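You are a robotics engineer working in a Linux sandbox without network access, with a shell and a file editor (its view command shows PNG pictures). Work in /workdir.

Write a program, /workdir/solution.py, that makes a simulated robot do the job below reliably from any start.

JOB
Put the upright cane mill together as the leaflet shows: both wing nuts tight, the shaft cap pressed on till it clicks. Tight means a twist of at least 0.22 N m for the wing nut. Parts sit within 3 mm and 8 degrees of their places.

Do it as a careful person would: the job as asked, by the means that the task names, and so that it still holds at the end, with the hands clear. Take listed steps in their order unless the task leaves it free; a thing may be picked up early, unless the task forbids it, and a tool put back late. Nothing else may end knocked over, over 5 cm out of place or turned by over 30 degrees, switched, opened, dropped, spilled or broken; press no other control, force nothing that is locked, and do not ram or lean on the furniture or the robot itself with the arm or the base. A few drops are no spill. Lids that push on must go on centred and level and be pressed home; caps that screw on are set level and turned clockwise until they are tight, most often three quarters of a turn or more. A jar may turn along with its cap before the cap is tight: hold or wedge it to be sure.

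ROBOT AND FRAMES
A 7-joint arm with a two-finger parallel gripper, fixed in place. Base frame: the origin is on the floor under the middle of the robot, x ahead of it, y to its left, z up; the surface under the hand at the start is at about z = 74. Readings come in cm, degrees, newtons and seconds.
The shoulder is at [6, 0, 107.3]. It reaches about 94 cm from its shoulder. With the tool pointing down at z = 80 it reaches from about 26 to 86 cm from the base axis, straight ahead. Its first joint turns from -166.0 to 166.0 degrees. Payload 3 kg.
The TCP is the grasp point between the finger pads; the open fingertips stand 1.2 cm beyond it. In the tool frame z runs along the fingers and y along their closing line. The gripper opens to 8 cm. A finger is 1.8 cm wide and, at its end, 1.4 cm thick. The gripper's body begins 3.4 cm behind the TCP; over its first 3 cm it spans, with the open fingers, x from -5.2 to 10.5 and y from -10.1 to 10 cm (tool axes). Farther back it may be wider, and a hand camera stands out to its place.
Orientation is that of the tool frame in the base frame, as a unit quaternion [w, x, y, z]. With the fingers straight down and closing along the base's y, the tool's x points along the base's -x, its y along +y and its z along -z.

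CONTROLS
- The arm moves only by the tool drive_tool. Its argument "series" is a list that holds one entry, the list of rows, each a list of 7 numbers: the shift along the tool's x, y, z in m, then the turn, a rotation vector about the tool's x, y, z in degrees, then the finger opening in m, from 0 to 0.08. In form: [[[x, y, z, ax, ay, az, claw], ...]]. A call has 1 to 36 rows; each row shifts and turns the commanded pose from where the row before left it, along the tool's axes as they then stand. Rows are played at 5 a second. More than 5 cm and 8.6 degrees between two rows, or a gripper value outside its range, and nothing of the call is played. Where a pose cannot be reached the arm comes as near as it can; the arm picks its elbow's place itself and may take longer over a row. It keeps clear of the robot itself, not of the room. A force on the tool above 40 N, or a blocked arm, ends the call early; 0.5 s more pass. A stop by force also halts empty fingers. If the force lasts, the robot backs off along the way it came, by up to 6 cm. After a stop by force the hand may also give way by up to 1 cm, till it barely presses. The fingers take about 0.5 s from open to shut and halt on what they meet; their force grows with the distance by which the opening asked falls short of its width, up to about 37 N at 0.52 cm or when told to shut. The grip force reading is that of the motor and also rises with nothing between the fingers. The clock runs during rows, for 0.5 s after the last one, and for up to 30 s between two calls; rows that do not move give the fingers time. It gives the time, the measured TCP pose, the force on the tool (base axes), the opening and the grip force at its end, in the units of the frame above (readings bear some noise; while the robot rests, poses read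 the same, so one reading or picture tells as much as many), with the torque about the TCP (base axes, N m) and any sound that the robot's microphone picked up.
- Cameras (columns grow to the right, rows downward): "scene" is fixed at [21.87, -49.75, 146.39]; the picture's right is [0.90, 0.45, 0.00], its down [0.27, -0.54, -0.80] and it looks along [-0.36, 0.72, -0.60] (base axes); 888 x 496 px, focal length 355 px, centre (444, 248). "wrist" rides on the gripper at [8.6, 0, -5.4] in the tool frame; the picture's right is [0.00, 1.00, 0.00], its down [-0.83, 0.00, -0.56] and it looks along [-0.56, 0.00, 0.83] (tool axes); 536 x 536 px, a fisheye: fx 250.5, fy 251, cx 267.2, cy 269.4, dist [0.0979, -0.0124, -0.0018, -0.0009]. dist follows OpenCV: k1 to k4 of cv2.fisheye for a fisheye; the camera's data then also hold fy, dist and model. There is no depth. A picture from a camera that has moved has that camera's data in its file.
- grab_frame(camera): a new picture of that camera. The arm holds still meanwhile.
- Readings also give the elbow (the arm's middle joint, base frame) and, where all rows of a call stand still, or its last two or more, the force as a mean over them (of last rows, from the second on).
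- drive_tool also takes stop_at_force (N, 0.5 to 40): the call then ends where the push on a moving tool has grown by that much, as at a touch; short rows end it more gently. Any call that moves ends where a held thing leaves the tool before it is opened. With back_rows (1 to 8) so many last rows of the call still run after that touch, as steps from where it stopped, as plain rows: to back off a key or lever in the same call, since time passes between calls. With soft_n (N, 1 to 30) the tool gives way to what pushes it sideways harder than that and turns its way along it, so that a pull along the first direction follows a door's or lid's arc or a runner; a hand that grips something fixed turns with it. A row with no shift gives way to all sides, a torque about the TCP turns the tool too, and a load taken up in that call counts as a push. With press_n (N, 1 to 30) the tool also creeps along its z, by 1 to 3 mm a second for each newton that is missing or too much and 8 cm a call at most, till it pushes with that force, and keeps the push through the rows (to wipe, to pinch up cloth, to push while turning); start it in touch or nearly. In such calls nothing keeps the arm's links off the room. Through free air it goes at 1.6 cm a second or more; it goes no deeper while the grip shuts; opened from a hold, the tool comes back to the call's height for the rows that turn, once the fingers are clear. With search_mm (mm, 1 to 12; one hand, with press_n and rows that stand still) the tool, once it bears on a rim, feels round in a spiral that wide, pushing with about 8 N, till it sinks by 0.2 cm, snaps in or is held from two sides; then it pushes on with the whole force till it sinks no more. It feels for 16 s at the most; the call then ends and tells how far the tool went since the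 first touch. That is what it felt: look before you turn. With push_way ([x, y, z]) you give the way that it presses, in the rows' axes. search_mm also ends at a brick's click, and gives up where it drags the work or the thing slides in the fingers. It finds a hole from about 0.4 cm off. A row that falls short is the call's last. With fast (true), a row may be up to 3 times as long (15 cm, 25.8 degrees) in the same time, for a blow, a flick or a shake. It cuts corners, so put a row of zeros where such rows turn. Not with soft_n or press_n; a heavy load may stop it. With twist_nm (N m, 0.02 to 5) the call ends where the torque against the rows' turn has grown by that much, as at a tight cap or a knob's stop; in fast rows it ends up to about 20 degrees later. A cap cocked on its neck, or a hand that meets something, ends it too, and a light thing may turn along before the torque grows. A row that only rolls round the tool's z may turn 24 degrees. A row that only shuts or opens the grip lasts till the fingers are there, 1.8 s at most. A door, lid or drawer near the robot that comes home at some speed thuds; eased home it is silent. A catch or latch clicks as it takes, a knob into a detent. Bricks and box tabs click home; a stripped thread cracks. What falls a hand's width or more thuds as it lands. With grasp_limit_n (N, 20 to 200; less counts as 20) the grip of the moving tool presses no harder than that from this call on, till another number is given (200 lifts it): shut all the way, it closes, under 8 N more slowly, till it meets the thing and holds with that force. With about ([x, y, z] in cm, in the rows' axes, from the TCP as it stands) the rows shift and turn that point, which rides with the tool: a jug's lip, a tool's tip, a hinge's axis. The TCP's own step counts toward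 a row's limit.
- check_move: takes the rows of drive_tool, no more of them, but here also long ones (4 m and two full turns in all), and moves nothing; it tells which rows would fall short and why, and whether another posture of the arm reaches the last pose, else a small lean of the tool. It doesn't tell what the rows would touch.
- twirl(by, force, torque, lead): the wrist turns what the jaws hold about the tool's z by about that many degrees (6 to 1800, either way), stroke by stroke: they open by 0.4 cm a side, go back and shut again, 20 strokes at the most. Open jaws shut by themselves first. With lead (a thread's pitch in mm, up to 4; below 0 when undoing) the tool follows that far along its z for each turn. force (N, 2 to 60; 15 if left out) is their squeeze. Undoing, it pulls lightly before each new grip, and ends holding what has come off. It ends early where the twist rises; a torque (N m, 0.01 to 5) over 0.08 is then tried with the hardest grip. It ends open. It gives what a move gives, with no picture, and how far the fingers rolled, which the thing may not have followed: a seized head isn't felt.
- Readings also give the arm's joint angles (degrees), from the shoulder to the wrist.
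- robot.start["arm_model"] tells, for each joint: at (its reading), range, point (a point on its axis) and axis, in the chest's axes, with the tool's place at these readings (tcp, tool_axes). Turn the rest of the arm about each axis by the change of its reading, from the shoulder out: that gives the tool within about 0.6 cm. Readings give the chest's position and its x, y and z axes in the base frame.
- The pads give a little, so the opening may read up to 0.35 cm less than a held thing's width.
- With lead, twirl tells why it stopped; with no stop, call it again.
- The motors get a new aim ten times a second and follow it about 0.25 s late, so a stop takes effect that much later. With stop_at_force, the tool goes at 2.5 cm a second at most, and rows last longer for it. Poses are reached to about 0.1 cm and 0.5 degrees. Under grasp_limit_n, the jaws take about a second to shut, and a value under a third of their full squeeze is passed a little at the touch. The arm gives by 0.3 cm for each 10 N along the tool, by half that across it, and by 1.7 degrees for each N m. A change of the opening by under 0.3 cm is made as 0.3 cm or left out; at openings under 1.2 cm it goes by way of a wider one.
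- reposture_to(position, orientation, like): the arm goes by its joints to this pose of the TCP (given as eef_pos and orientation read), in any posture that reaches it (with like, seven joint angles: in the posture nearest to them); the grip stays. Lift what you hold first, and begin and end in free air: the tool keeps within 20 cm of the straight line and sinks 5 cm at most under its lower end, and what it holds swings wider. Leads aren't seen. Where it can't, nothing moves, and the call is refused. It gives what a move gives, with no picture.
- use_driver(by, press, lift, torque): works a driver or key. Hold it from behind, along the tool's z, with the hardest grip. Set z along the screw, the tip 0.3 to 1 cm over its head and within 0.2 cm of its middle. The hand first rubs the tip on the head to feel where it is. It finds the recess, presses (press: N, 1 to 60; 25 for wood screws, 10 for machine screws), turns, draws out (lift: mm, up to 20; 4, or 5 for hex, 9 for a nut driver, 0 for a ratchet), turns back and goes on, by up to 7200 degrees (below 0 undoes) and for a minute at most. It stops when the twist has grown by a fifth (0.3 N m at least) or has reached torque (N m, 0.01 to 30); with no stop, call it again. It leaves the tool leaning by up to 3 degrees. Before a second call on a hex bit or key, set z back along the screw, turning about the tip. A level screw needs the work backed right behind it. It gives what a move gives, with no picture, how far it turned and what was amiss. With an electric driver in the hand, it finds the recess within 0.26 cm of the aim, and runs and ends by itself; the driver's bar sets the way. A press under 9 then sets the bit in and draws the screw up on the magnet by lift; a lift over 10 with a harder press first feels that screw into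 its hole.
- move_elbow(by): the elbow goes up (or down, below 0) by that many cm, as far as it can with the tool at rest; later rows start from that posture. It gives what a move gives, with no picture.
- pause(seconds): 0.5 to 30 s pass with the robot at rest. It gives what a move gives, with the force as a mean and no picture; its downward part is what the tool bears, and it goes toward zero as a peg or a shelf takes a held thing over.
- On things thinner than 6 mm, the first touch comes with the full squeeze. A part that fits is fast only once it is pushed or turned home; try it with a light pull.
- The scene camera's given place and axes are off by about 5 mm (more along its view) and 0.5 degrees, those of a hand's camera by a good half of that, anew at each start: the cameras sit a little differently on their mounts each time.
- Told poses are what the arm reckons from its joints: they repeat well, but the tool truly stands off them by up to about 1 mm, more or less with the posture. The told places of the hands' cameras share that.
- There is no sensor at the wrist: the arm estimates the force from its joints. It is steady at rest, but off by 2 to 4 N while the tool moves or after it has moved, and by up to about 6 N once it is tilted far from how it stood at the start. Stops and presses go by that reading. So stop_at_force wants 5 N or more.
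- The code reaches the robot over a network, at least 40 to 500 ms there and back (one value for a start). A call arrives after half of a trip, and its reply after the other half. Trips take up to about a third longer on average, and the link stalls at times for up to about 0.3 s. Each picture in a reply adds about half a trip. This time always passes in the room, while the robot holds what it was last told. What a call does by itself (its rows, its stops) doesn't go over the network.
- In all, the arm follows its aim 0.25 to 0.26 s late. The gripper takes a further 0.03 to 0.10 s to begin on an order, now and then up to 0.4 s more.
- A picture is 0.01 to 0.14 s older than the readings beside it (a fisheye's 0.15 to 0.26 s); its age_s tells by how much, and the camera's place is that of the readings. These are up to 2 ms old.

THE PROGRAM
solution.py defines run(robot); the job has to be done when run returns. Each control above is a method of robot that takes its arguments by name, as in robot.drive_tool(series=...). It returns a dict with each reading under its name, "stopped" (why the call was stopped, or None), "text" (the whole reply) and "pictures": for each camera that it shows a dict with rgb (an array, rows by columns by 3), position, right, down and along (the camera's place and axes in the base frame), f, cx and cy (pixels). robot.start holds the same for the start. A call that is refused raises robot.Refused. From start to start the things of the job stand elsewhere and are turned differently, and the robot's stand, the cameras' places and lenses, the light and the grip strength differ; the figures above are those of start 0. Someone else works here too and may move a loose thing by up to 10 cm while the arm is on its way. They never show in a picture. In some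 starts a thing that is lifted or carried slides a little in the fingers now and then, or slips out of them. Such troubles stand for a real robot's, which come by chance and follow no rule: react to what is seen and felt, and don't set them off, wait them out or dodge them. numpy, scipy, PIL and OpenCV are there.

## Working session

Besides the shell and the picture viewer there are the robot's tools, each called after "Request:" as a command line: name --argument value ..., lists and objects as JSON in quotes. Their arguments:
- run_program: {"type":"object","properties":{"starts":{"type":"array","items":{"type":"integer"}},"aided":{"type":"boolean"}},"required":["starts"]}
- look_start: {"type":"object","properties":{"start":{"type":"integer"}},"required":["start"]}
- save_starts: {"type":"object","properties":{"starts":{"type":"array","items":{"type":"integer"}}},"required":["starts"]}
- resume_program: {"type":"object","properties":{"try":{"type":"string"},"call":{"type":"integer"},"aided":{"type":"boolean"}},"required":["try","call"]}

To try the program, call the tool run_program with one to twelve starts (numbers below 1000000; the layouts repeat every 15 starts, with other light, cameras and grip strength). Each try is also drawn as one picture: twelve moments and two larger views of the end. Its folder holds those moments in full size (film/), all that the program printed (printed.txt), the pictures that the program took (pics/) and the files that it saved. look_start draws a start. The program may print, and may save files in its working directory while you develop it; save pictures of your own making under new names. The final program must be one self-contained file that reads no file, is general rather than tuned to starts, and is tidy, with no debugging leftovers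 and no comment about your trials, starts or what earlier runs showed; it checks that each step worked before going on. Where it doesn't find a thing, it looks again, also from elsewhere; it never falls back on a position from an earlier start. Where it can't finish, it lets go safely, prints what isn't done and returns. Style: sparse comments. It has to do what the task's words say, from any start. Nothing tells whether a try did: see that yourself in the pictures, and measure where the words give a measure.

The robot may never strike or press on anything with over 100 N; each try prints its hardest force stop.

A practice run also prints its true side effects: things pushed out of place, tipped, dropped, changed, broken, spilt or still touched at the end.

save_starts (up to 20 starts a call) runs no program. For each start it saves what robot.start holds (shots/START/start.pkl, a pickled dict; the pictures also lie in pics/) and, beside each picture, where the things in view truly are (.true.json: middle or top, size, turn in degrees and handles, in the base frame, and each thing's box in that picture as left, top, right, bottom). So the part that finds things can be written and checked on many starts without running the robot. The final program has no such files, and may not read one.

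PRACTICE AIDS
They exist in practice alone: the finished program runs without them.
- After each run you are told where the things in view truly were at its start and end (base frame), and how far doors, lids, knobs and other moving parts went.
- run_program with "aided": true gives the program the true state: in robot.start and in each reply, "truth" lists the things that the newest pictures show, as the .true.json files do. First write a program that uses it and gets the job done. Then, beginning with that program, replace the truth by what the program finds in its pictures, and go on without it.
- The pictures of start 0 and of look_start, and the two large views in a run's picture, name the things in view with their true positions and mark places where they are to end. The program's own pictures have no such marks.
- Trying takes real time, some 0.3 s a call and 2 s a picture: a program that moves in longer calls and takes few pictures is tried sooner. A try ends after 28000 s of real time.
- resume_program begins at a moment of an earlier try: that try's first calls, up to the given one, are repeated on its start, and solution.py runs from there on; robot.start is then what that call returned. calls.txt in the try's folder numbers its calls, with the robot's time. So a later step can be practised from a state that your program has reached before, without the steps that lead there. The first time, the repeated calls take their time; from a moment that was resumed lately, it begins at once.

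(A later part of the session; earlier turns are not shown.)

```bash
cd /workdir && cat src/k_job.py
```

```text
# ---------------------------------------------------------------- moving the parts

class Handler(Surveyor):
    """Takes parts up and puts them down."""

    def approach(self, thing, planner):
        """Hovers over a thing until the pictures agree with the plan for it, and gives that plan."""
        arm, views, trusted, move = self.arm, [], set(), None
        for _ in range(7):
            move = planner() or (move if views and gap(self.aimed, thing.pose @ move.grasp.tool) < 0.4 else None)
            if move is None:
                raise Trouble(f'there is no way to get at the {thing.kind}')
            self.aimed, opening = thing.pose @ move.grasp.tool, move.grasp.opening or 6.0
            hover, joints = self.hover(self.aimed, move.from_joints, opening)
            if views and gap(arm.tool, hover) < 1.0 and angle_between(arm.tool, hover) < 8:
                return move, views
            self.travel(hover, joints, opening)
            views = views[-1:] + [arm.look()]
            missing = self.keep_track(thing, views, trusted)
            if missing:
                before, views = missing.core, []
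                self.find_again(missing, before)
                if np.linalg.norm(missing.core - before) < 0.5:
                    trusted.add(missing)
        raise Trouble(f'the {thing.kind} does not hold still in the pictures')

    def hover(self, T, joints, opening):
        """The lowest pose over T that leaves some room."""
        obstacles = self.world.obstacles().near(T)
        rungs = ladder(self.kin, T, joints, T[2, 3] + 19)
        return next((rung for rung in rungs[1:] if min(obstacles.room(rung[0], opening)) > 0.9), rungs[-1])

    def keep_track(self, thing, views, trusted):
        """Fits a thing anew. Gives it or a neighbour if that is not where it was."""
        world, before = self.world, thing.pose
        share = refit(thing, views, world.blockers(thing.core, thing))
        colour = self.colour_at(thing, views[-1]) or 0.0
        self.note(f'  seen {thing.kind} moved {(thing.pose - before)[:3, 3]} turn {rotvec(thing.pose @ inv(before))} share {share:.2f} colour {colour:.2f}')
        if share + colour < 0.75:
            thing.pose = before
            if thing not in trusted:
                return thing
        return next((other for other in world.around(thing.core, thing, *trusted)
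                     if other in world.loose() and self.seems_gone(other, views[-1])), None)

    def reach(self, thing, planner):
        """Brings the open fingers round a thing in the way that the planner likes best, and gives that plan."""
        arm, world = self.arm, self.world
        move, views = self.approach(thing, planner)
        self.note(f'  plan cost {move.cost:.1f} tilt {180 - tilt_of(thing.pose @ move.grasp.tool):.0f}>{180 - tilt_of(move.goal @ move.grasp.tool):.0f} {move.from_joints.round()}')
        hover, grasp = arm.tool, move.grasp
        T = thing.pose @ grasp.tool
        arm.line(raised(T, max(hover[2, 3] - T[2, 3] - 0.5, 1.2)), 2, claw=grasp.opening)
        self.gently(raised(T, 1.2), rest=1)
        view = arm.look()
        turning = 0.3 if LOOKS[thing.kind].period and thing.kind not in ROLLERS else 0
        lean = 0 if thing.level else 0.2
        seen, _ = fit(thing.shape, thing.pose, views + [view], (0.5, 0.5, lean, lean, lean, turning), (4, 3, 2, 1.5),
                      world.blockers(thing.core, thing), pivot=LOOKS[thing.kind].core)
        self.note(f'  close {(seen - thing.pose)[:3, 3]} {rotvec(seen @ inv(thing.pose))} {_:.2f} view {getattr(view, "n", 0)}')
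        if self.seems_gone(thing, view):
            raise Trouble(f'the {thing.kind} is no longer there')
        thing.pose = seen
        arm.settle(raised(seen @ grasp.tool, 1.2), 0.05)
        wing_on_table = thing.kind == 'nut' and 90 < tilt_of(seen) < 105 and not grasp.rough
        self.gently(raised(seen @ grasp.tool, -0.1 * wing_on_table))
        return move

    def pick(self, thing, planner, height=2.5):
        arm, move = self.arm, self.reach(thing, planner)
        grasp = move.grasp
        arm.grip(0)
        off = inv(arm.tool) @ thing.pose @ grasp.tool
        self.note(f'  grip {arm.opening} for {grasp.width:.2f} off {off[:3, 3]}')
        if not max(grasp.width - (1.1 if grasp.rough else 0.45), 0.5) <= arm.opening <= grasp.width + 0.45:
            arm.grip(grasp.opening)
            raise Trouble(f'the fingers missed the {thing.kind}')
        self.grip = shift(0, -off[1, 3], 0) @ inv(arm.tool) @ thing.pose
        self.held, self.width, self.taken_from = thing, arm.opening, thing.pose
        thing.seated = False
        self.lift(height)
        return move

    def lift(self, height):
        arm, T = self.arm, raised(self.arm.tool, height)
        for _ in range(3):
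            free = arm.line(T, 1.5, stop_at_force=25)
            self.check_hold()
            if free:
                return
            if arm.force[2] < -25:
                break
        self.release()
        raise Trouble('the part is stuck')

    def drag(self, thing, planner):
        """Slides a thing along the table under the shut fingertips."""
        arm, (move, _) = self.arm, self.approach(thing, planner)
        T, way = thing.pose @ move.grasp.tool, (move.goal - thing.pose)[:3, 3]
        arm.line(raised(T, arm.tool[2, 3] - T[2, 3]), 2, claw=0, rest=3)
        self.gently(raised(T, 0.8))
        arm.settle(raised(T, 0.8), 0.05)
        pressing = dict(press_n=20 if thing.kind == 'plate' else 9, push_way=self.downward())
        self.descend(raised(T, -0.2), 6, stride=0.4)
        arm.play([arm.tool] * 5, **pressing)
        self.note(f'  pressed {(arm.tool - T)[:3, 3]} F {arm.force} way {way} tilt {180 - tilt_of(T):.0f}')
        count = int(np.linalg.norm(way) / 0.4)
        arm.play([shift(way * (k + 1) / count) @ arm.tool for k in range(count)], **pressing)
        self.note(f'  dragged {(arm.tool - T)[:3, 3]} F {arm.force} {arm.stopped}')
        self.rise(4)
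        self.follow_up(thing, way)

    def tug(self, thing, planner):
        """Takes a thing from the side and draws it out along the table."""
        arm, grasp = self.arm, self.reach(thing, planner).grasp
        start, way = arm.tool, tug_way(arm.tool)
        for _ in range(3):
            if arm.line(shift(-way) @ start, 0.6, stop_at_force=8):
                break
        self.note(f'  moved in {(arm.tool - start)[:3, 3]} of {-way} F {arm.force} {arm.stopped}')
        arm.grip(0)
        self.note(f'  grip {arm.opening} for {grasp.width:.2f} F {arm.force}')
        arm.line(raised(start, 0.1), 0.8, stop_at_force=20)
        arm.grip(grasp.opening)
        self.rise(4)
        self.follow_up(thing, way)

    def follow_up(self, thing, way):
        before, thing.drags = thing.core, thing.drags + 1
        self.find_again(thing, before + way / 2)
        if np.linalg.norm(thing.core - before) < 0.5 * np.linalg.norm(way):
            raise Trouble(f'the {thing.kind} did not come along')

    def downward(self):
        return [float(x) for x in -self.arm.tool[2, :3]]

    def descend(self, T, force, **options):
        """Goes down to a pose; a stop by force counts as a touch only if it comes again at once."""
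        for _ in range(4):
            before = self.arm.tool
            if self.arm.line(T, stop_at_force=force, **options) or before[2, 3] - self.arm.tool[2, 3] < 0.12:
                break
            self.check_hold()

    def gently(self, T, **options):
        self.descend(T, 9, stride=1.5, **options)
        if self.arm.tool[2, 3] - T[2, 3] > 0.3:
            self.note(f'  met {(self.arm.tool - T)[:3, 3]} F {self.arm.force} M {self.arm.torque} tool {self.arm.tool[:3].tolist()}')
            raise Trouble('the hand met something on its way down')

    def rise(self, height):
        arm = self.arm
        arm.follow([T for T, _ in ladder(self.kin, arm.tool, arm.joints, arm.tool[2, 3] + height + 2.9)], stride=2.0)

    def check_hold(self):
        if self.held:
            self.held.pose = self.arm.tool @ self.grip
            if self.arm.opening < 0.5 * self.width:
                raise Trouble(f'the {self.held.kind} slipped out')

    def weigh_up(self, view):
        """Measures how the held thing sits in the fingers; tells whether it has slid."""
        thing, tool = self.held, view.tool
        blockers = self.world.blockers(tool[:3, 3], thing)
        options = dict(blockers=blockers, axes=tool, pivot=inv(self.grip)[:3, 3])
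        freedom = (0.4, 0.1, 0.2, 0.05, 0.5, 0.3 if LOOKS[thing.kind].period else 0.02)
        T, share = fit(thing.shape, tool @ self.grip, [view], freedom, **options)
        first = share  # dev
        for swing in (0, -12, 12, -24, 24, -36) if thing.kind in ROLLERS + ('nut',) else (0,):
            if not swing or share < 0.48:
                slid = align(thing.shape, tool @ ry(swing) @ self.grip, [view], (0.35, 0.03, 0.35, 1, 10, 2), **options)
                slid, other = fit(thing.shape, slid, [view], freedom, (3, 2, 1.5), **options)
                if other > share + 0.06:
                    T, share = slid, other
        change, self.grip = inv(tool) @ T @ inv(self.grip), inv(tool) @ T
        self.note(f'  in hand {change[:3, 3]} {rotvec(change)} {first:.2f}/{share:.2f} w {self.arm.opening} view {getattr(view, "n", 0)}')
        if thing.kind in ROLLERS and share < 0.3:
            raise Trouble('the pictures do not show how the roller is held')
        return np.linalg.norm(change[:3, 3]) > 0.3 or np.linalg.norm(rotvec(change)) > 4

    def carry(self, move, height):
        """Brings the held thing to that height over a goal; gives the plan as it then stands and a picture."""
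        arm, thing = self.arm, self.held
        for _ in range(4):
            T = raised(move.goal, height) @ inv(self.grip)
            if gap(arm.tool, T) < 3 and angle_between(arm.tool, T) < 15:
                arm.line(T, 1.5, rest=1)
            else:
                self.travel(T, move.to_joints)
            self.check_hold()
            view = arm.look()
            if not self.weigh_up(view):
                return move, view
            self.check_hold()
            grasp = move.grasp._replace(tool=inv(self.grip))
            goals = [(T, cost + angle_between(T, move.goal) / 20) for T, cost in move.goals]
            move = self.world.plan(thing, goals, [grasp], held=True)
            if move is None:
                break
        raise Trouble(f'the {thing.kind} has slid too far in the fingers')

    def lower(self, goal, force=8, extra=0.1):
        """Lowers the held thing to a pose or till it meets something, and tells how high over the pose it is."""
        self.descend(raised(goal, -extra) @ inv(self.grip), force, stride=0.6)
        self.check_hold()
        self.note(f'  lowered {(self.held.pose - goal)[:3, 3]} F {self.arm.force} {(self.arm.stopped or "")[:60]}')
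        return self.held.pose[2, 3] - goal[2, 3]

    def release(self):
        arm, thing = self.arm, self.held
        arm.grip(min(8.0, self.width + RELEASE + 0.1))
        self.held = None
        self.rise(max(apply(thing.pose, thing.shape.corners)[:, 2].max() + 2 - arm.tool[2, 3], 3))

    def put_down(self, move):
        thing = self.held
        if thing.kind in ROLLERS + ('crank',) and not move.grasp.rough:
            move, _ = self.carry(move, 2.0)
        else:
            self.travel(raised(move.goal, 2.0) @ inv(self.grip), move.to_joints)
        self.lower(move.goal, 7, 0.1)
        thing.pose = shift(*(thing.pose - move.goal)[:2, 3], 0) @ move.goal
        self.release()
        if move.grasp.rough or thing.kind == 'nut':
            self.find_again(thing, thing.core)

    def fetch(self, thing, planner):
        self.put_down(self.pick(thing, planner))

    def recover(self, doubtful=None):
        """Frees the hand after a step that went wrong."""
        arm, thing = self.arm, self.held
        if thing is None:
            self.rise(6)
            if doubtful in self.world.loose():
                self.find_again(doubtful, doubtful.core)
        elif arm.opening < 0.5 * self.width:
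            self.held, point = None, arm.tool[:3, 3]
            self.note(f'  lost view {getattr(arm.look(), "n", 0)}')
            self.review(point, self.find_again(thing, point))
        else:
            thing.pose = self.taken_from
            move = self.world.put_away(thing, self.grip, self.width)
            if move is None:
                raise Trouble(f'there is no place to put the {thing.kind} down')
            self.put_down(move)


# ---------------------------------------------------------------- the job

NUT_TIGHT_Z, NUT_GRIP_Z, NUT_LEAD, NUT_TWIST = 16.2, 18.6, 0.125, 0.75
NAMES = {'long': 'long roller', 'short': 'short roller', 'nut': 'wing nut', 'cap': 'shaft cap'}


class Job(Handler):
    def aim(self, seat, goal, view):
        """The goal as this picture shows it, going by the part that takes the held one or else by the frame."""
        world = self.world
        bases = [thing for thing in world.things if thing.kind == seat.base and thing.seated]
        for base in sorted(bases, key=lambda thing: gap(thing.pose, goal))[:1] + world.things[:1]:
            blockers = world.blockers(goal[:3, 3], base, self.held) + [(self.held.shape, view.tool @ self.grip)]
            local = apply(inv(base.pose), goal[:3, 3])
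            T, share = fit(base.shape, base.pose, [view], (0.3, 0.3, 0.08, 0, 0, 0.03), (4, 3, 2, 1.5), blockers, pivot=local)
            if share > 0.2:
                spot = apply(T, [np.copysign(seat.x, local[0]) if base.kind in ('frame', 'plate') else 0, 0, 0])
                self.note(f'  aim {base.kind} {(spot - goal[:3, 3])[:2]} dz {T[2, 3] - base.pose[2, 3]:.2f} share {share:.2f}')
                return shift(*(spot - goal[:3, 3])[:2], 0) @ goal
        return goal

    def feel_in(self, force):
        arm = self.arm
        arm.play([arm.tool] * 2, press_n=force, search_mm=4, push_way=self.downward())
        self.note('  felt: ' + ' | '.join(line for line in arm.text.split('\n') if 'search' in line or 'touch' in line)[:300])
        self.check_hold()

    def lift_off(self, seat, goal):
        height = goal[2, 3] + seat.entry + 1.0 - self.held.pose[2, 3]
        if height > 0 and flat_gap(self.held.pose, goal) < 1.5:
            self.lift(height)

    def turn_in_place(self, goal):
        """Turns the held part on its seat to the goal's turn."""
        start = self.held.pose
        goal = shift((start - goal)[:3, 3]) @ goal
        self.arm.play([raised(T, 0.1) @ inv(self.grip) for T in self.arm.segment(start, goal, 1, 4)])

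    def insert(self, move, seat):
        """Puts the held part on its seat. Where a hexagon does not take, it tries other turns."""
        arm, thing = self.arm, self.held
        force, near_enough = 12 if seat.kind in ('crank', 'cap') else 8, 0.7 if seat.kind in ROLLERS else 0.45
        if self.world.sits_in(thing, seat) and angle_between(thing.pose, move.goal) < 35:
            self.turn_in_place(move.goal)
            goal = shift(*(thing.pose - move.goal)[:2, 3], 0) @ move.goal
            if self.lower(goal, force) < near_enough:
                return goal
        for wiggle in (0, 0, 9, -9, 18, -18, 27, -27) if seat.kind in ('gear', 'crank') else (0, 0, 0, 0):
            self.lift_off(seat, move.goal)
            move, view = self.carry(move, seat.entry + 1.5)
            goal = self.aim(seat, move.goal, view) @ rz(wiggle)
            arm.line(raised(goal, seat.entry + 0.3) @ inv(self.grip), 1)
            arm.settle(raised(goal, seat.entry + 0.3) @ inv(self.grip))
            left = self.lower(goal, force)
            for _ in range(2):
                if left > 0.3:
                    self.note(f'  stuck view {getattr(arm.look(), "n", 0)}')
                    self.feel_in(force)
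                    goal = shift(*(thing.pose - goal)[:2, 3], 0) @ goal
                    before, left = left, self.lower(goal, force)
                    if left > before - 0.3:
                        break
            if wiggle and left < 1.45:
                goal = goal @ rz(-wiggle)
                self.turn_in_place(goal)
                left = self.lower(goal, force)
            if left < near_enough:
                return goal
        self.lift_off(seat, move.goal)
        raise Trouble(f'the {seat.kind} does not go in')

    def press_home(self):
        arm = self.arm
        for force in (16, 22, 30):
            if 'snap' not in arm.heard:
                arm.play([arm.tool] * 8, press_n=force, push_way=self.downward())
                self.note(f'  pressed {force} z {(arm.tool @ self.grip)[2, 3] - TABLE:.2f} F {arm.force} {arm.heard}')
        if 'snap' not in arm.heard:
            raise Trouble('the cap has not clicked')

    def confirm(self, thing):
        """Makes sure that a part has stayed on its seat."""
        views, blockers = [self.arm.look()], self.world.blockers(thing.core, thing)
        freedom = (0.2, 0.2, 0.03, 0, 0, 0.3 if LOOKS[thing.kind].period else 0)
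        T, share = fit(thing.shape, thing.pose, views, freedom, (3, 2, 1.5), blockers)
        self.note(f'  confirm {(T - thing.pose)[:3, 3]} {wrap(yaw_of(T) - yaw_of(thing.pose)):.1f} {share:.2f} {self.arm.heard} view {getattr(views[0], "n", 0)}')
        if share < 0.27:
            T, share = fit(thing.shape, thing.pose, self.inspect(thing.core, 2), freedom, (3, 2, 1.5), blockers)
            self.note(f'  confirm again {(T - thing.pose)[:3, 3]} {wrap(yaw_of(T) - yaw_of(thing.pose)):.1f} {share:.2f}')
        thing.seated = share > 0.22
        if thing.seated:
            thing.pose = T
        else:
            self.review(thing.core, self.find_again(thing, thing.core))

    def mount(self, thing, planner, seat):
        turn_known = not thing.lying
        move = self.pick(thing, planner, 0.1 if self.world.sits_in(thing, seat) else 2.5)
        self.arm.heard = ''
        thing.pose = self.insert(move, seat)
        if thing.kind == 'cap':
            self.press_home()
        self.release()
        self.confirm(thing)
        if not turn_known or thing.kind in ROLLERS and self.width > (1.7 if thing.kind == 'short' else 1.2):
            thing.seated = False

    def tighten(self, nut):
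        """Turns a wing nut by its body, half a turn at a time."""
        arm, world = self.arm, self.world
        poses = np.array([shift(*nut.pose[:2, 3], TABLE + NUT_GRIP_Z) @ rz(yaw_of(nut.pose) + turn) @ TOOL_DOWN for turn in (0, 180)])
        joints, _ = self.kin.solve(poses)
        k = np.argmin(np.abs(joints[:, 6] + 90))
        self.travel(raised(poses[k], 4), joints[k], 5.4)
        view, blockers = arm.look(), world.blockers(nut.core, nut)
        nut.pose = align(nut.shape, nut.pose, [view], (0, 0, 0, 0, 0, 10 + 30 * len(nut.failures)), blockers)
        nut.pose, _ = fit(nut.shape, nut.pose, [view], (0.2, 0.2, 0, 0, 0, 1), blockers=blockers)
        self.note(f'  nut {(nut.pose - poses[k])[:2, 3]} {wrap(yaw_of(nut.pose) - yaw_of(poses[k]), 180):.1f} {_:.2f} j7 {arm.joints[6]} view {getattr(view, "n", 0)}')
        turn = wrap(yaw_of(nut.pose) - yaw_of(poses[k]), 180)
        T = shift(*(nut.pose - poses[k])[:2, 3], nut.pose[2, 3] - TABLE - last_seat(nut).z) @ poses[k] @ rz(-turn)
        arm.line(raised(T, 2.5))
        arm.settle(raised(T, 2.5))
        self.gently(T)
        for _ in range(20):
            arm.settle(T)
            arm.grip(0)
            if not 1.2 < arm.opening < 2.6:
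                arm.grip(5.4)
                self.rise(4)
                self.confirm(nut)
                raise Trouble('the fingers missed the wing nut')
            start = arm.tool
            if not arm.roll(max(45 - arm.joints[6], 30), twist_nm=0.6):
                for _ in range(10):
                    if arm.torque[2] < NUT_TWIST and arm.joints[6] < 105 and not arm.roll(6):
                        break
            angle, tight = -wrap(yaw_of(arm.tool) - yaw_of(start) + 150) + 150, arm.torque[2] >= NUT_TWIST
            self.note(f'  stroke {angle:.0f} z {nut.pose[2, 3] - TABLE:.2f} w {arm.opening} M {arm.torque} F {arm.force} {(arm.stopped or "")[:70]}')
            sunk = NUT_LEAD * angle / 360
            nut.pose, T = raised(nut.pose, -sunk) @ rz(-angle), raised(T, -sunk) @ rz(angle)
            arm.grip(5.4)
            if tight:
                break
            if arm.joints[6] > 0:
                arm.roll(-180)
                T = T @ rz(-180)
        self.rise(5)
        nut.tight = tight and nut.pose[2, 3] < TABLE + NUT_TIGHT_Z + 0.15
        if not nut.tight:
            raise Trouble('a wing nut does not come down tight')

    def ways_to_free(self, thing, seat):
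        """The (cost, thing, action, planner) that bring a thing to a better place, in a list that may be empty."""
        world, ways, snag = self.world, [], 20 * self.world.under_tray(thing)
        means = [(1.5 + snag, self.fetch, world.righter if thing.fallen else functools.partial(world.fetcher, seat=seat))]
        if world.on_table_top(thing) and thing.kind not in ROLLERS + ('crank',):
            means.append((10 + 4 * thing.drags, self.drag, world.dragger))
            if thing.kind != 'plate' and FRAME.distance(apply(inv(world.frame), thing.core)) < 3.5:
                means.append((10 + 4 * thing.drags, self.tug, world.tugger))
        means.append((snag + (3 if world.on_mill(thing) else 9 if thing.fallen else 14), self.fetch, world.rescuer))
        for extra, action, make_planner in means:
            if all(way[0] > extra for way in ways):
                planner = make_planner(thing)
                move = planner()
                ways += [(extra + move.cost, thing, action, planner)] if move else []
        return ways

    def ways_round(self, thing, seat):
        """Ways to get at a thing that is hard to take: to move it, or to move a neighbour."""
        world, ways = self.world, self.ways_to_free(thing, seat)
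        if all(way[0] > 9 for way in ways):
            now = world.can_take(thing, thing.pose)
            for other in world.around(thing.core, thing, radius=14):
                then = world.can_take(thing, thing.pose, (other,)) if other in world.loose() else np.inf
                if then < now - 1 or other in world.loose() and not ways:
                    ways += [(cost + min(then, 20), *way) for cost, *way in self.ways_to_free(other, last_seat(other))]
        return ways

    def next_action(self, seat):
        """The (cost, thing, action, planner) that brings a seat nearest to being filled, or None."""
        world, options = self.world, []
        things = world.loose(seat.kind)
        things = [thing for thing in things if gap(thing.pose, world.seat_goals(seat)[0][0]) < 1] or things
        for thing in things:
            planner = functools.partial(world.to_seat, thing, seat)
            move = planner()
            if move:
                cost = move.cost - self.near_mill(thing) - 20 * world.on_mill(thing) + 20 * world.under_tray(thing)
                options.append((cost, thing, functools.partial(self.mount, seat=seat), planner))
        for thing in things:
            if min((option[0] for option in options), default=np.inf) > 5:
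                options += self.ways_round(thing, seat)
        return min(options, key=lambda option: option[0], default=None)

    def near_mill(self, thing):
        return thing.kind not in ROLLERS and FRAME.distance(apply(inv(self.world.frame), thing.core)) < 12

    def attempt(self, thing, action, *planner):
        self.note(f'{getattr(action, "func", action).__name__} {thing.kind} from {thing.core.round(1)}')
        self.aimed = thing.pose
        try:
            return action(thing, *planner)
        except Trouble:
            self.note(f'TROUBLE {__import__("sys").exc_info()[1]} | {self.arm.stopped}')
            thing.failures.append(self.aimed)
        for _ in range(3):
            with contextlib.suppress(Trouble):
                return self.recover(thing if len(thing.failures) > 1 else None)
        raise Trouble('the hand could not be freed')

    def make_room(self):
        """Moves aside the parts that the hand could not get at once the mill stands taller."""
        world = self.world
        for thing in filter(self.near_mill, world.loose()):
            seat = last_seat(thing)
            for _ in range(5):
                cost = world.onward_cost(thing, thing.pose, seat) if thing in world.things else 0
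                way = min(self.ways_round(thing, seat), key=lambda way: way[0], default=None) if cost > 5 else None
                if way is None or way[0] > cost:
                    break
                self.attempt(*way[1:])

    def clear_mill(self):
        """Takes off what has fallen onto the mill, unless it can go straight to an open seat."""
        world = self.world
        for thing in filter(world.on_mill, world.loose()):
            while thing in world.things and world.on_mill(thing) and len(thing.failures) < 6:
                if any(seat.kind == thing.kind and world.to_seat(thing, seat) for seat in world.open_seats()):
                    break
                way = min(self.ways_to_free(thing, last_seat(thing)), key=lambda way: way[0], default=None)
                if way is None:
                    break
                self.attempt(*way[1:])

    def work_on(self, seat):
        world = self.world
        if world.seated_in(seat):
            return self.attempt(world.seated_in(seat), self.tighten)
        if not world.loose(seat.kind):
            self.find_again(Thing(seat.kind, world.frame), world.frame[:3, 3])
        option = self.next_action(seat)
        if option is None:
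            raise Trouble(f'no {seat.kind} can be reached')
        self.attempt(*option[1:])

    def assemble(self):
        for _ in range(2):
            with contextlib.suppress(Trouble):
                return self.fill_seats()
            self.note('TROUBLE starting over')
            self.stand_clear()
            self.take_stock_anew()
        self.fill_seats()

    def fill_seats(self):
        tries = collections.Counter()
        while todo := [k for k, seat in enumerate(SEATS) if not self.world.done(seat)]:
            seat = SEATS[todo[0]]
            tries[todo[0]] += 1
            if tries[todo[0]] > 12:
                raise Trouble(f'a {seat.kind} could not be put in')
            self.clear_mill()
            if tries[todo[0]] == 1 and seat.kind in ('long', 'gear', 'plate') and seat.x == 0:
                self.make_room()
            self.work_on(seat)

    def stand_clear(self):
        """Puts down what is still in the hand and takes the hand away from the mill."""
        for step in (self.recover, self.let_go, lambda: self.rise(10), lambda: self.look_from(0, 40, 42.0)):
            with contextlib.suppress(Trouble):
                step()

    def let_go(self):
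        """Lowers the held thing till it rests on something, and opens the fingers."""
        if self.held:
            self.descend(raised(self.arm.tool, TABLE + 1.5 - self.arm.tool[2, 3]), 8, stride=1.0)
            self.release()

    def left_undone(self):
        if not self.world.things:
            return ['the whole job']
        return [f'{"tightening a" if self.world.seated_in(seat) else "putting in a"} {NAMES.get(seat.kind, seat.kind)}'
                for seat in SEATS if not self.world.done(seat)]
```

```bash
cd /workdir && cat src/h_world.py
```

```text
# ---------------------------------------------------------------- the work place

Seat = collections.namedtuple('Seat', 'kind x z turns entry base')
Move = collections.namedtuple('Move', 'grasp goal goals from_joints to_joints cost')
SIDES, MESH = (-PITCH, PITCH), 60 / TEETH
STEPS = [[Seat('bush', x, 4.2, ROUND, 1.4, 'frame') for x in (0, *SIDES)],
         [Seat('long', 0, 4.4, range(0, 360, 60), 2.0, 'bush')],
         [Seat('short', x, 4.4, np.arange(MESH, 360, 60), 5.9, 'bush') for x in SIDES],
         [Seat('gear', 0, 12.4, (0, 180), 9.4, 'long')],
         [Seat('gear', x, 12.4, (MESH + 60, MESH + 240), 5.3, 'short') for x in SIDES],
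         [Seat('plate', 0, POST_Z, (0, 180), 6.9, 'frame')],
         [Seat('bush', x, POST_Z, ROUND, 2.8 if x else 6.9, 'plate') for x in (0, *SIDES)],
         [Seat('nut', x, 16.95, ROUND, 0.95, 'frame') for x in (POST_X, -POST_X)],
         [Seat('crank', 0, 17.0, (0,), 4.7, 'long')],
         [Seat('cap', 0, 20.45, ROUND, 1.2, 'long')]]
SEATS = [seat for step in STEPS for seat in step]
GROUPS = [['rack'], ['leaflet'], ['crank'], ['plate'], ['gear'] * 3, ['bush'] * 6, ['cap'], ['long', 'short', 'short'], ['nut'] * 2]


def last_seat(thing):
    return [seat for seat in SEATS if seat.kind == thing.kind][-1]


@functools.lru_cache(None)
def padded(kind):
    """A standing roller topples at a touch, so the hand keeps clear of a stouter shape."""
    shape = Shape(grain=0.5)
    for solid in SHAPES[kind].solids:
        shape.body(solid.corners + 0.4 * unit(solid.corners * [1, 1, 0]))
    return shape


def tilt_axis(thing):
    axis = np.cross(UP, thing.pose[:3, 2])
    return unit(axis if np.linalg.norm(axis) > 1e-3 else thing.pose[:3, 0])


def tipped(thing, tilt, axis=None):
    """The thing turned the shortest way to that tilt, on the floor z = 0 with its core over the origin."""
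    T = spin((tilt_axis(thing) if axis is None else axis) * (tilt - tilt_of(thing.pose))) @ thing.pose
    T = shift(-apply(T, LOOKS[thing.kind].core)) @ T
    return raised(T, -apply(T, thing.shape.corners)[:, 2].min())


class World:
    """The things on the table and the plans to move them. A goal is a pair of a pose and its cost."""

    def __init__(self, kin):
        self.kin, self.things = kin, []
        self.cells = self.on_table = None

    @property
    def frame(self):
        return self.things[0].pose

    def loose(self, kind=None):
        return [thing for thing in self.things if not thing.seated and thing.kind not in FIXTURES and kind in (None, thing.kind)]

    def mill(self):
        """The frame and all that is on it."""
        return self.things[:1] + [thing for thing in self.things[1:] if thing.seated or self.on_mill(thing)]

    def groups_off_mill(self):
        taken = collections.Counter(thing.kind for thing in self.mill())
        return list(filter(None, (list((collections.Counter(kinds) - taken).elements()) for kinds in GROUPS)))

    def shapes(self, *without):
        return [(thing.shape, thing.pose) for thing in self.things if thing not in without]

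    def around(self, point, *without, radius=22.0):
        return [thing for thing in self.things if thing not in without
                and thing.shape.distance(apply(inv(thing.pose), point)) < radius]

    def blockers(self, point, *without):
        return [(thing.shape, thing.pose) for thing in self.around(point, *without, radius=14.0)]

    def obstacles(self, *without):
        return Obstacles([(padded(thing.kind) if thing.kind in ROLLERS and not thing.seated and tilt_of(thing.pose) < 30
                           else thing.shape, thing.pose) for thing in self.things if thing not in without], TABLE)

    def on_table_top(self, thing):
        return apply(thing.pose, thing.shape.corners)[:, 2].min() < TABLE + 0.6

    def on_mill(self, thing):
        x, y, _ = apply(inv(self.frame), thing.core)
        return abs(x) < 15 and abs(y) < 7 and not self.on_table_top(thing)

    def under_tray(self, thing):
        local = apply(inv(self.frame) @ thing.pose, thing.shape.points)
        return bool((np.abs(local) < [13.5, 4.8, 3.2]).all(1).any())

    def seated_in(self, seat):
        place = self.frame @ shift(seat.x, 0, seat.z)
        return next((thing for thing in self.things if thing.seated and thing.kind == seat.kind and gap(thing.pose, place) < 1.2), None)

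    def done(self, seat):
        thing = self.seated_in(seat)
        return thing is not None and (thing.tight or seat.kind != 'nut')

    def open_seats(self):
        """The empty seats of the step in hand."""
        return next(filter(None, ([seat for seat in step if not self.done(seat)] for step in STEPS)), [])

    def seat_goals(self, seat, turns=None):
        return [(self.frame @ shift(seat.x, 0, seat.z) @ rz(turn), 0.0) for turn in (seat.turns if turns is None else turns)]

    def inner_cells(self, margin, stride=1):
        inner = ndimage.distance_transform_edt(np.pad(self.on_table, 1))[1:-1, 1:-1] * CELL > margin
        return self.cells[::stride, ::stride][inner[::stride, ::stride]]

    def spare_spots(self, thing, count):
        """Roomy places on the table and their costs."""
        taken = np.vstack([apply(T, shape.points) for shape, T in self.shapes(thing)])
        spots = self.inner_cells(8, 5)
        reach = np.linalg.norm((spots - self.kin.shoulder)[:, :2], axis=1)
        room = cKDTree(taken[:, :2]).query(spots[:, :2])[0]
        costs = np.maximum(0, 13 - room) / 4 + np.maximum(0, np.abs(reach - 58) - 8) / 8 + np.linalg.norm(spots - thing.core, axis=1) / 60
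        costs[room < min(np.linalg.norm(thing.shape.points - LOOKS[thing.kind].core, axis=1).max(), 4) + 2.5] = np.inf
        found = []
        while len(found) < count and np.isfinite(costs.min()):
            found.append((spots[costs.argmin()], costs.min()))
            costs[np.linalg.norm(spots - found[-1][0], axis=1) < 8] = np.inf
        return found

    def spare_places(self, thing, tilt, count):
        """Pairs of a pose on the table for tipped(thing, tilt) and its cost."""
        obstacles, rest = self.obstacles(thing), tipped(thing, tilt)
        places = [(shift(spot) @ rz(turn), cost) for spot, cost in self.spare_spots(thing, count) for turn in range(0, 360, 30)]
        return [(T, cost) for T, cost in places if obstacles.near(T).gap_to(thing.shape, T @ rest) > 1.5]

    def later(self, seat):
        """The work place as it will be when the turn of a seat has come."""
        world = copy.copy(self)
        world.things = list(self.things)
        for other in SEATS[:SEATS.index(seat)]:
            if not self.seated_in(other):
                ghost = Thing(other.kind, self.seat_goals(other)[0][0])
                ghost.seated = True
                world.things = [thing for thing in world.things if thing.seated or thing.kind != other.kind or other.kind == seat.kind]
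                world.things.append(ghost)
        return world

    def plan(self, thing, goals, grasps=None, without=(), held=False):
        """The cheapest way to take a thing to one of the goals, or None."""
        if not goals:
            return None
        own, usable, costs = Obstacles([(thing.shape, np.eye(4))], -np.inf), [], []
        for grasp in grasps_for(thing) if grasps is None else grasps:
            if held or (thing.pose @ grasp.tool)[2, 2] < -0.5 and (goals[0][0] @ grasp.tool)[2, 2] < 0:
                room = min(own.room(shift(T[2, :3] * height) @ grasp.tool, 8)[0]
                           for T in (thing.pose, goals[0][0]) for height in (0, 3, 6))
                if held or np.isfinite(tightness(room + 0.5, np.inf)):
                    usable.append(grasp)
                    failed = sum(gap(T, thing.pose @ grasp.tool) < 1.5 and angle_between(T, thing.pose @ grasp.tool) < 25
                                 for T in thing.failures)
                    costs.append(0 if held else grasp.cost + tightness(room + 0.5, np.inf) + 1.5 * failed ** 2)
        if not usable:
            return None
        obstacles = self.obstacles(thing, *without)
        which, where = np.indices((len(usable), len(goals))).reshape(2, -1)
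        picks = Stances(self.kin, obstacles, [thing.pose @ grasp.tool for grasp in usable], [grasp.opening for grasp in usable])
        if not held:
            keep = np.isfinite(picks.costs[which])
            if keep.sum() > 9000:
                keep = np.isin(which, handiest(np.array(costs), picks, 3000 // len(goals)))
            which, where = which[keep], where[keep]
            if not keep.any():
                return None
        places = Stances(self.kin, obstacles, [goals[k][0] @ usable[g].tool for g, k in zip(which, where)],
                         [usable[g].width + RELEASE for g in which])
        legs = [(places, np.arange(len(which)))] if held else [(picks, which), (places, np.arange(len(which)))]
        i, cost = cheapest(np.array(costs)[which] + np.array([cost for _, cost in goals])[where], *legs)
        if np.isfinite(cost):
            return Move(usable[which[i]], goals[where[i]][0], goals, picks.joints(which[i]), places.joints(i), cost)

    def sits_in(self, thing, seat):
        return tilt_of(thing.pose) < 5 and gap(thing.pose, self.seat_goals(seat)[0][0]) < 0.5

    def to_seat(self, thing, seat, without=()):
        goals = self.seat_goals(seat, ROUND if thing.lying else None)
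        if self.sits_in(thing, seat):
            goals = [min(goals, key=lambda goal: angle_between(goal[0], thing.pose))]
        if not thing.lying or thing.kind in ROLLERS:
            return self.plan(thing, goals, without=without)

    def onward_cost(self, thing, pose, seat):
        ghost = Thing(thing.kind, pose)
        move = self.later(seat).to_seat(ghost, seat, (thing,))
        return move.cost + 20 * self.under_tray(ghost) if move else np.inf

    def fetcher(self, thing, seat):
        """A planner that takes a thing to a spare place from where it can go on to its seat."""
        tilt = tilt_of(thing.pose) if thing.kind == 'nut' else 90 * thing.lying
        places, known = [], {}
        for T, cost in self.spare_places(thing, tilt, 2):
            key = (T if tilt or thing.kind in ('plate', 'crank') else T[:, 3]).tobytes()
            if key not in known:
                known[key] = self.onward_cost(thing, T @ tipped(thing, tilt), seat)
            if np.isfinite(known[key]):
                places.append((T, cost + known[key]))

        def planner():
            rest = tipped(thing, tilt)
            return self.plan(thing, [(T @ rest, cost) for T, cost in places], rough_grasps(thing))
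        return planner

    def righter(self, thing):
        """A planner that turns a fallen thing a quarter turn toward upright; the crank goes back on its rest."""
        places = self.spare_places(thing, 90, 2)

        def planner():
            over = tilt_of(thing.pose) > 135
            if thing.kind == 'crank':
                goals = [(T @ resting('crank', 0, 9.9), cost + 3) for T, cost in places] + [(thing.first_pose, 0.0)]
                return self.plan(thing, goals, pivots(thing, thing.pose[:3, 0]))
            leans = (0, 5) if over and thing.kind == 'gear' else (0, 8, 15)
            moves = [self.plan(thing, [(T @ tipped(thing, 90 * over + lean, axis), cost + lean / 12)
                                       for lean in leans for T, cost in places], pivots(thing, axis))
                     for axis in (ring(1, 8) if tilt_of(thing.pose) > 179 else [tilt_axis(thing)])]
            return min(filter(None, moves), key=lambda move: move.cost, default=None)
        return planner

    def righting_cost(self, thing, pose):
        ghost, world = copy.copy(thing), copy.copy(self)
        ghost.pose, world.things = pose, [other for other in self.things if other is not thing]
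        move = world.righter(ghost)()
        return min(move.cost, 12) / 2 if move else 8

    def rescuer(self, thing):
        """A planner that takes a thing however it can and lays it on a spare place, much as it lay."""
        tilt = tilt_of(thing.pose)
        usual = min((abs(group[0][0]) for group in LOOKS[thing.kind].rests[:4] if len(group) == 1), key=lambda rest: abs(rest - tilt))
        places = self.spare_places(thing, usual, 2)
        if thing.fallen:
            places = [(T, cost + self.righting_cost(thing, T @ tipped(thing, usual))) for T, cost in places[::2]]
        return lambda: self.plan(thing, [(raised(T @ tipped(thing, lean), height), cost + abs(lean - usual) / 20 + 2 * height)
                                         for lean in (usual, tilt) for T, cost in places for height in (0, 0.6)], snatches(thing))

    def put_away(self, thing, grip, width):
        """The cheapest way to put the held thing on the table, if need be from a little above it."""
        tilts = (0, 90) if thing.kind in ROLLERS else (0, tilt_of(thing.pose))
        goals = [(raised(T @ tipped(thing, tilt), height), cost + k + 3 * height) for k, tilt in enumerate(tilts)
                 for T, cost in self.spare_places(thing, tilt, 3) for height in (0, 0.4, 1.0)]
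        return self.plan(thing, goals, [Grasp(inv(grip), width, width + RELEASE, 0, True)], held=True)

    def can_take(self, thing, pose, without=()):
        """The cost of taking a thing up if it lay at that pose."""
        ghost = Thing(thing.kind, pose)
        move = self.plan(ghost, [(pose, 0.0)], rough_grasps(ghost), (thing, *without))
        return move.cost if move else np.inf

    def dragger(self, thing):
        """A planner that slides a thing over the table to where it has more room."""
        others, slides = self.obstacles(thing).near(thing.pose), []
        taken, points = cKDTree(others.points[:, :2]), apply(thing.pose, thing.shape.points)
        middle = points[np.linalg.norm(points - thing.core, axis=1) < 3.5]
        inner, tight = cKDTree(self.inner_cells(3.5)[:, :2]), min(others.gap_to(thing.shape, thing.pose), 0.3)
        for way in ring(1, 16):
            for slide in np.arange(1, 11)[:, None] * way:
                core = thing.core + slide
                if others.gap_to(thing.shape, shift(slide) @ thing.pose) < tight - 0.05 or inner.query(core[:2])[0] > CELL:
                    break
                room, reach = taken.query((middle + slide)[:, :2])[0].min(), np.linalg.norm((core - self.kin.shoulder)[:2])
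                slides.append((slide, max(0, 6 - room) + np.linalg.norm(slide) / 6 + max(0, reach - 75) / 3))
        chosen = []
        for count, longest in ((8, 11), (10, 4.5), (11, 2.5)):
            for slide, cost in sorted(slides, key=lambda slide: slide[1]):
                if len(chosen) < count and 1.5 < np.linalg.norm(slide) < longest and all(
                        np.linalg.norm(slide - other) > 1.4 + longest / 22 for other, _ in chosen):
                    chosen.append((slide, cost + min(6, self.can_take(thing, shift(slide) @ thing.pose) / 2)))

        def planner():
            goals = [(shift(slide) @ thing.pose, cost) for slide, cost in chosen]
            while move := self.plan(thing, goals, presses(thing)):
                if all(min(others.room(between(thing.pose, move.goal, t) @ move.grasp.tool, 0)) > 0 for t in (0.25, 0.5, 0.75)):
                    return move
                goals = [goal for goal in goals if goal[0] is not move.goal]
        return planner

    def tugger(self, thing):
        """A planner that draws a thing out from under the tray; its grasp is the pose to set out from."""
        others = self.obstacles(thing).near(thing.pose)

        def planner():
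            grasps = []
            for grasp in tugs(thing):
                T = thing.pose @ grasp.tool
                free = others.gap_to(thing.shape, shift(tug_way(T)) @ thing.pose)
                if free > 1:
                    rooms = [others.room(shift(-t * tug_way(T)) @ T, grasp.opening) for t in (0.3, 0.65, 1)]
                    grasps.append(grasp._replace(cost=grasp.cost + 2 * tightness(*np.min(rooms, 0) - 0.1) + max(0, 3 - free)))
            return self.plan(thing, [(thing.pose, 0.0)], [grasp for grasp in grasps if np.isfinite(grasp.cost)])
        return planner
```

```bash
cd /workdir && cat src/j_look.py src/z_run.py
```

```text
# ---------------------------------------------------------------- looking round

def green_bearing(view, shoulder):
    """The bearing of the dark green parts as seen from the shoulder, or None."""
    red, green, blue = cv2.GaussianBlur(view.rgb, (0, 0), 1).transpose(2, 0, 1) + 4.0
    mask = ndimage.binary_opening((green > 1.4 * red) & (green > 1.12 * blue) & (green < 130), iterations=2)
    points = view.on_level(np.argwhere(mask)[:, ::-1], TABLE + 3) - shoulder
    points = points[np.hypot(points[:, 0], points[:, 1]) < 85]
    return heading(np.median(points, 0)) if len(points) > 300 else None


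class Surveyor:
    """Moves the hand through free air and keeps the picture of the work place up to date."""

    def __init__(self, robot, arm):
        self.robot, self.arm, self.kin = robot, arm, arm.kin
        self.world = World(self.kin)
        self.held = self.grip = self.width = self.taken_from = self.aimed = self.bearing = None

    def travel(self, T, joints=None, claw=None):
        arm = self.arm
        joints = (self.kin.solve(T[None]) if joints is None else self.kin.inverse([T], joints))[0][0]
        load = self.held and (self.held.shape, self.grip)
        obstacles, widest = self.world.obstacles(self.held), max(arm.opening, claw or 0)
        path = route(self.kin, obstacles, (arm.tool, arm.joints), (T, joints), widest, load)
        clear = 0
        while claw is not None and clear < len(path) - 1 and min(obstacles.room(path[clear], widest, True)) < 0.6:
            clear += 1
        if clear and not arm.follow(path[:clear + 1], rest=0) or not arm.follow(path[clear:], claw=claw):
            raise Trouble(f'stopped on the way: {arm.stopped}')
        self.note(f'    travel {arm.joints.round()} for {joints.round()} off {gap(arm.tool, T):.2f} {angle_between(T, arm.tool):.1f} {(arm.stopped or "")[:50]}')
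        if abs(arm.joints[2]) > abs(joints[2]) + 35:
            arm.raise_elbow()
            self.note(f'    elbow {arm.joints.round()} off {gap(arm.tool, T):.2f} {angle_between(T, arm.tool):.1f} {(arm.stopped or "")[:50]}')
        if gap(arm.tool, T) > 1.3 or angle_between(T, arm.tool) > 5:
            raise Trouble('the arm fell short of its goal')

    def look_from(self, offset, reach, height=34.0):
        bearing = self.bearing + offset
        self.travel(shift(*self.kin.shoulder[:2], TABLE + height) @ rz(bearing) @ shift(reach, 0, 0) @ TOOL_DOWN, claw=8)
        return self.arm.look()

    def sweep(self):
        stations = [(offset, 68 if offset % 30 == 0 else 50) for offset in range(-45, 46, 15)]
        if wrap(heading(self.arm.tool[:3, 3] - self.kin.shoulder) - self.bearing) > 0:
            stations.reverse()
        return [self.look_from(*station) for station in stations]

    def find_bearing(self):
        pictures = self.robot.start['pictures']
        for view in (View(pictures['wrist'], self.arm), View(pictures['scene'])):
            found = green_bearing(view, self.kin.shoulder)
            if found is not None:
                return found
        self.bearing = heading(self.arm.tool[:3, 3] - self.kin.shoulder)
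        for offset in (0, 50, -50):
            found = green_bearing(self.look_from(offset, 50), self.kin.shoulder)
            if found is not None:
                return found
        raise Trouble('the mill is not in sight')

    def inspect(self, point, count=2, lowest=15):
        """Close pictures of a point from different sides."""
        poses = np.array([shift(*point[:2], TABLE + height) @ rz(yaw) @ shift(-back, 0, 0) @ ry(-pitch) @ TOOL_DOWN
                          for yaw in range(0, 360, 30) for back, pitch in ((0, 0), (7, 0), (13, 15))
                          for height in (max(point[2] - TABLE + 10, lowest), lowest + 6, lowest + 12)])
        stances = Stances(self.kin, self.world.obstacles(), poses, np.full(len(poses), 8.0), spare=2.0)
        eyes = (poses @ self.arm.mount)[:, :3, 3]
        targets = point + ring(1.0, 6, 0.5)
        hidden = [np.any([shape.hides(apply(inv(T), targets), apply(inv(T), eye)) for shape, T in self.world.shapes()
                          if 0 < shape.distance(apply(inv(T), point[None]))[0] - 0.3 < 20] or [targets[:, 0] > np.inf], 0).mean()
                  for eye in eyes]
        costs, views = np.linalg.norm(eyes - point, axis=1) / 8 + 3 * np.array(hidden), []
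        for _ in range(count):
            turning = np.abs(stances.angles[stances.index] - self.arm.joints).max(1) / 150
            i, cost = cheapest(costs + turning, (stances, np.arange(len(poses))))
            if np.isfinite(cost):
                self.travel(poses[i], stances.joints(i), claw=8)
                views.append(self.arm.look())
                costs += 3 * ramp(unit(eyes - point) @ unit(eyes[i] - point), 0.6, 1)
        return views

    def scan(self, views, around=None, radius=15.0, skip=()):
        cells, allowed = self.world.cells, self.world.on_table
        for point in skip:
            allowed = allowed & (np.linalg.norm((cells - point)[..., :2], axis=-1) > 3)
        if around is not None:
            near = np.linalg.norm((cells - around)[..., :2], axis=-1) < radius
            box = ndimage.find_objects(near.astype(int))[0] if near.any() else np.s_[:, :]
            cells, allowed = cells[box], (allowed & near)[box]
        scan = Scan(views, cells, allowed)
        for thing in self.world.things:
            if around is None or thing.shape.distance(apply(inv(thing.pose), around)) < radius + 15:
                scan.add(thing.kind, thing.pose)
        return scan

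    def take_stock(self):
        world, arm = self.world, self.arm
        self.bearing = self.find_bearing()
        views = self.sweep()
        arm.average_mount()
        arm.tone = table_tone(views)
        grid = np.mgrid[18:98:CELL, -75:75:CELL, 0:1].transpose(1, 2, 3, 0)[:, :, 0]
        world.cells = apply(shift(*self.kin.shoulder[:2], TABLE) @ rz(self.bearing), grid)
        world.on_table = np.linalg.norm(grid, axis=-1) < 95
        top = self.scan(views).table_outline()
        world.on_table = Solid(np.vstack([top - 9 * UP, top + 9 * UP])).distance(world.cells) < 0
        world.things = self.scan(views).search(['frame'])
        if not world.things:
            raise Trouble('the frame of the mill is not in sight')
        fitted = [[FRAME, world.frame]]
        calibrate(arm, views, fitted, fingers=False)
        find_pads(arm, views)
        calibrate(arm, views, fitted, reaches=(4, 3, 2, 1.5, 1.5))
        world.things[0].pose = fitted[0][1]
        self.list_parts(views)
        self.recalibrate(views)
        self.check_parts(views)
        views += self.inspect(apply(world.frame, UP * BOSS_Z), 2)
        self.recalibrate(views)
        self.refit_parts(views)

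    def take_stock_anew(self):
        views = self.sweep()
        self.list_parts(views)
        self.check_parts(views)
        self.refit_parts(views)

    def list_parts(self, views):
        world = self.world
        world.things = world.mill()
        scan = self.scan(views)
        for kinds in world.groups_off_mill():
            world.things += scan.search(kinds, RACK_Z if kinds == ['crank'] else 0.0)

    def check_parts(self, views):
        inspected = []
        for kinds in sorted(self.world.groups_off_mill(), key=lambda kinds: kinds[0] not in ROLLERS):
            self.make_sure(kinds, views, inspected)

    def refit_parts(self, views):
        world, lengths = self.world, {}
        for thing in world.loose():
            blockers = world.blockers(thing.core, thing)
            for doubt in (0.2,) if thing.sure or thing.kind not in ROLLERS else (0.8, 0.4):
                refit(thing, best_views(views, thing.core, blockers, 4 if thing.sure else 7), blockers, doubt)
            if thing.kind in ROLLERS:
                lengths[thing] = longness(thing.pose, best_views(views, thing.core, blockers, 7), blockers)
        for roller, kind in zip(sorted(lengths, key=lengths.get, reverse=True), sorted(roller.kind for roller in lengths)):
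            roller.kind = kind

    def recalibrate(self, views):
        things = [thing for thing in self.world.things
                  if thing.kind == 'frame' or thing.kind in ('bush', 'plate', 'short') and thing.sure]
        fitted = [[thing.shape, thing.pose] for thing in things]
        calibrate(self.arm, views, fitted, reaches=(4, 3, 2, 1.5))
        for thing, (_, T) in zip(things, fitted):
            thing.pose = T

    def make_sure(self, kinds, views, inspected):
        """Looks closer at doubtful finds, and from elsewhere for missing ones."""
        world = self.world
        elsewhere = [world.frame @ [x, y, 1.0, 1] for x, y in ((-6, 9), (6, -9), (6, 9), (-6, -9), (-25, 0), (25, 0))]
        for _ in range(4):
            group = [thing for thing in world.things if thing.kind in kinds and thing not in world.mill()]
            doubts = [thing.core for thing in group if not thing.sure
                      and all(np.linalg.norm(thing.core - point) > 3 for point in inspected)]
            if not doubts and len(group) == len(kinds):
                return
            for point in doubts or [elsewhere.pop(0)[:3] for _ in range(min(2, len(elsewhere)))]:
                views += self.inspect(point, 3 if kinds[0] in ROLLERS else 2)
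                inspected.append(point)
            world.things = [thing for thing in world.things if thing not in group]
            world.things += self.scan(views).search(kinds, RACK_Z if kinds == ['crank'] else 0.0)

    def colour_at(self, thing, view):
        """How much of the thing's colour a picture shows in its place, or None if that is hidden."""
        points = apply(thing.pose, probes(thing.kind)[0])
        seen = view.sees(points, self.world.blockers(thing.core, thing))
        if seen.mean() > 0.3:
            return view.sample(view.project(points[seen]), colours(view)[LOOKS[thing.kind].colours[0]]).mean() / 255

    def seems_gone(self, thing, view):
        colour = self.colour_at(thing, view)
        return colour is not None and colour < 0.25 and edge_share(
            thing.shape, thing.pose, [view], self.world.blockers(thing.core, thing)) < 0.25

    def find_again(self, thing, point):
        """Looks for a thing that has been moved or has fallen, first near a point and then all over the table."""
        world, rejected = self.world, []
        self.note(f'looking for the {thing.kind} near {point.round(1)}')
        if thing in world.things:
            world.things.remove(thing)
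        point = np.array([*point[:2], TABLE])
        views = self.inspect(point, 2, lowest=26)
        for radius in (16.0, 32.0, 200.0):
            if radius > 100:
                views += self.sweep()
            for _ in range(3):
                best = self.likeliest(thing.kind, views, point, radius, [other.core for other in rejected])
                self.note(f'  {radius} {best and (best.core.round(1), round(tilt_of(best.pose)), f"{best.score:.2f} {best.share:.2f}")}')
                if best is None:
                    break
                best = self.look_closer(best, views)
                self.note(f'  close {(best.core.round(1), round(tilt_of(best.pose)), f"{best.score:.2f} {best.share:.2f}")} view {getattr(views[-1], "n", 0)}')
                if best.score + best.share > (1.22 if thing.kind == 'nut' else 1.45):
                    return self.take_for(thing, best, views)
                rejected.append(best)
        best = best_of(other for other in rejected if other.share > 0.28 and other.score > 0.85)
        if best is None:
            raise Trouble(f'a {thing.kind} is nowhere in sight')
        return self.take_for(thing, best, views)

    def take_for(self, thing, find, views):
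        thing.pose, thing.score, thing.seated = find.pose, find.score, False
        blockers = self.world.blockers(thing.core)
        refit(thing, best_views(views, thing.core, blockers), blockers, 0.2)
        self.world.things.append(thing)
        return views

    def look_closer(self, find, views):
        """Adds close pictures of a find and gives the best account of it."""
        world, kind = self.world, find.kind
        world.things.append(find)
        try:
            views += self.inspect(find.core, 3 if world.on_mill(find) else 2)
        finally:
            world.things.remove(find)
        best, scan = self.likeliest(kind, views, find.core, 6.0, [], False), self.scan(views, find.core, 6.0)
        if best is None or best.score + best.share < 2.0:
            others = [scan.polish(kind, find.pose), scan.anyhow(kind, (best or find).core)]
            self.note(f'    {[t and (t.core.round(1), round(tilt_of(t.pose)), f"{t.score:.2f} {t.share:.2f}") for t in [best] + others]}')
            for other in others:
                other.score -= 0.1
            best = best_of([best, *others])
        return best

    def likeliest(self, kind, views, point, radius, skip, aloft=True):
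        """The best find on the table, on the rack or on the mill, or None."""
        world, found = self.world, []
        floors = [(0.0, None), (RACK_Z, 'rack'), (TRAY_Z, 'frame')]
        floors += [(POST_Z + 1.4, 'plate')] * any(thing.kind == 'plate' and thing.seated for thing in world.things)
        for floor, base in floors:
            scan = self.scan(views, point, radius, skip)
            for thing in world.things:
                if thing.kind == base:
                    scan.allowed = scan.allowed & (thing.shape.distance(apply(inv(thing.pose), scan.cells + UP * (floor - 0.1))) < 0.3)
            if not floor:
                found += [scan.on_axis(kind, world.seat_goals(seat)[0][0], seat.entry) for seat in world.open_seats()
                          if seat.kind == kind and np.linalg.norm((world.seat_goals(seat)[0][0][:3, 3] - point)[:2]) < radius]
            if base == 'frame' and aloft and scan.allowed.any():
                spot = scan.aloft(kind, np.arange(TRAY_Z + 0.5, 25, 0.8))
                found += [] if spot is None else [scan.anyhow(kind, spot)]
            if scan.allowed.any():
                found += scan.search([kind], floor)
        return best_of(thing for thing in found if thing.score > 0.7 and all(np.linalg.norm(thing.core - at) > 1 for at in skip))

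    def review(self, point, views):
        """After a fall, looks whether the parts round about are still in their places."""
        for thing in self.world.around(point, radius=25.0):
            if thing.kind not in FIXTURES and all(self.seems_gone(thing, view) for view in
                                                  best_views(views, thing.core, self.world.blockers(thing.core, thing), 2)):
                self.find_again(thing, thing.core)

    def note(self, text):
        pass


def run(robot):
    cv2.setNumThreads(1)
    job = Job(robot, Arm(robot, robot.start))
    try:
        job.take_stock()
        job.assemble()
    except Exception as trouble:
        print(f'Stopped: {trouble}')
    job.stand_clear()
    undone = job.left_undone()
    print('Not done: ' + ', '.join(undone) if undone else 'The mill is assembled.')
```

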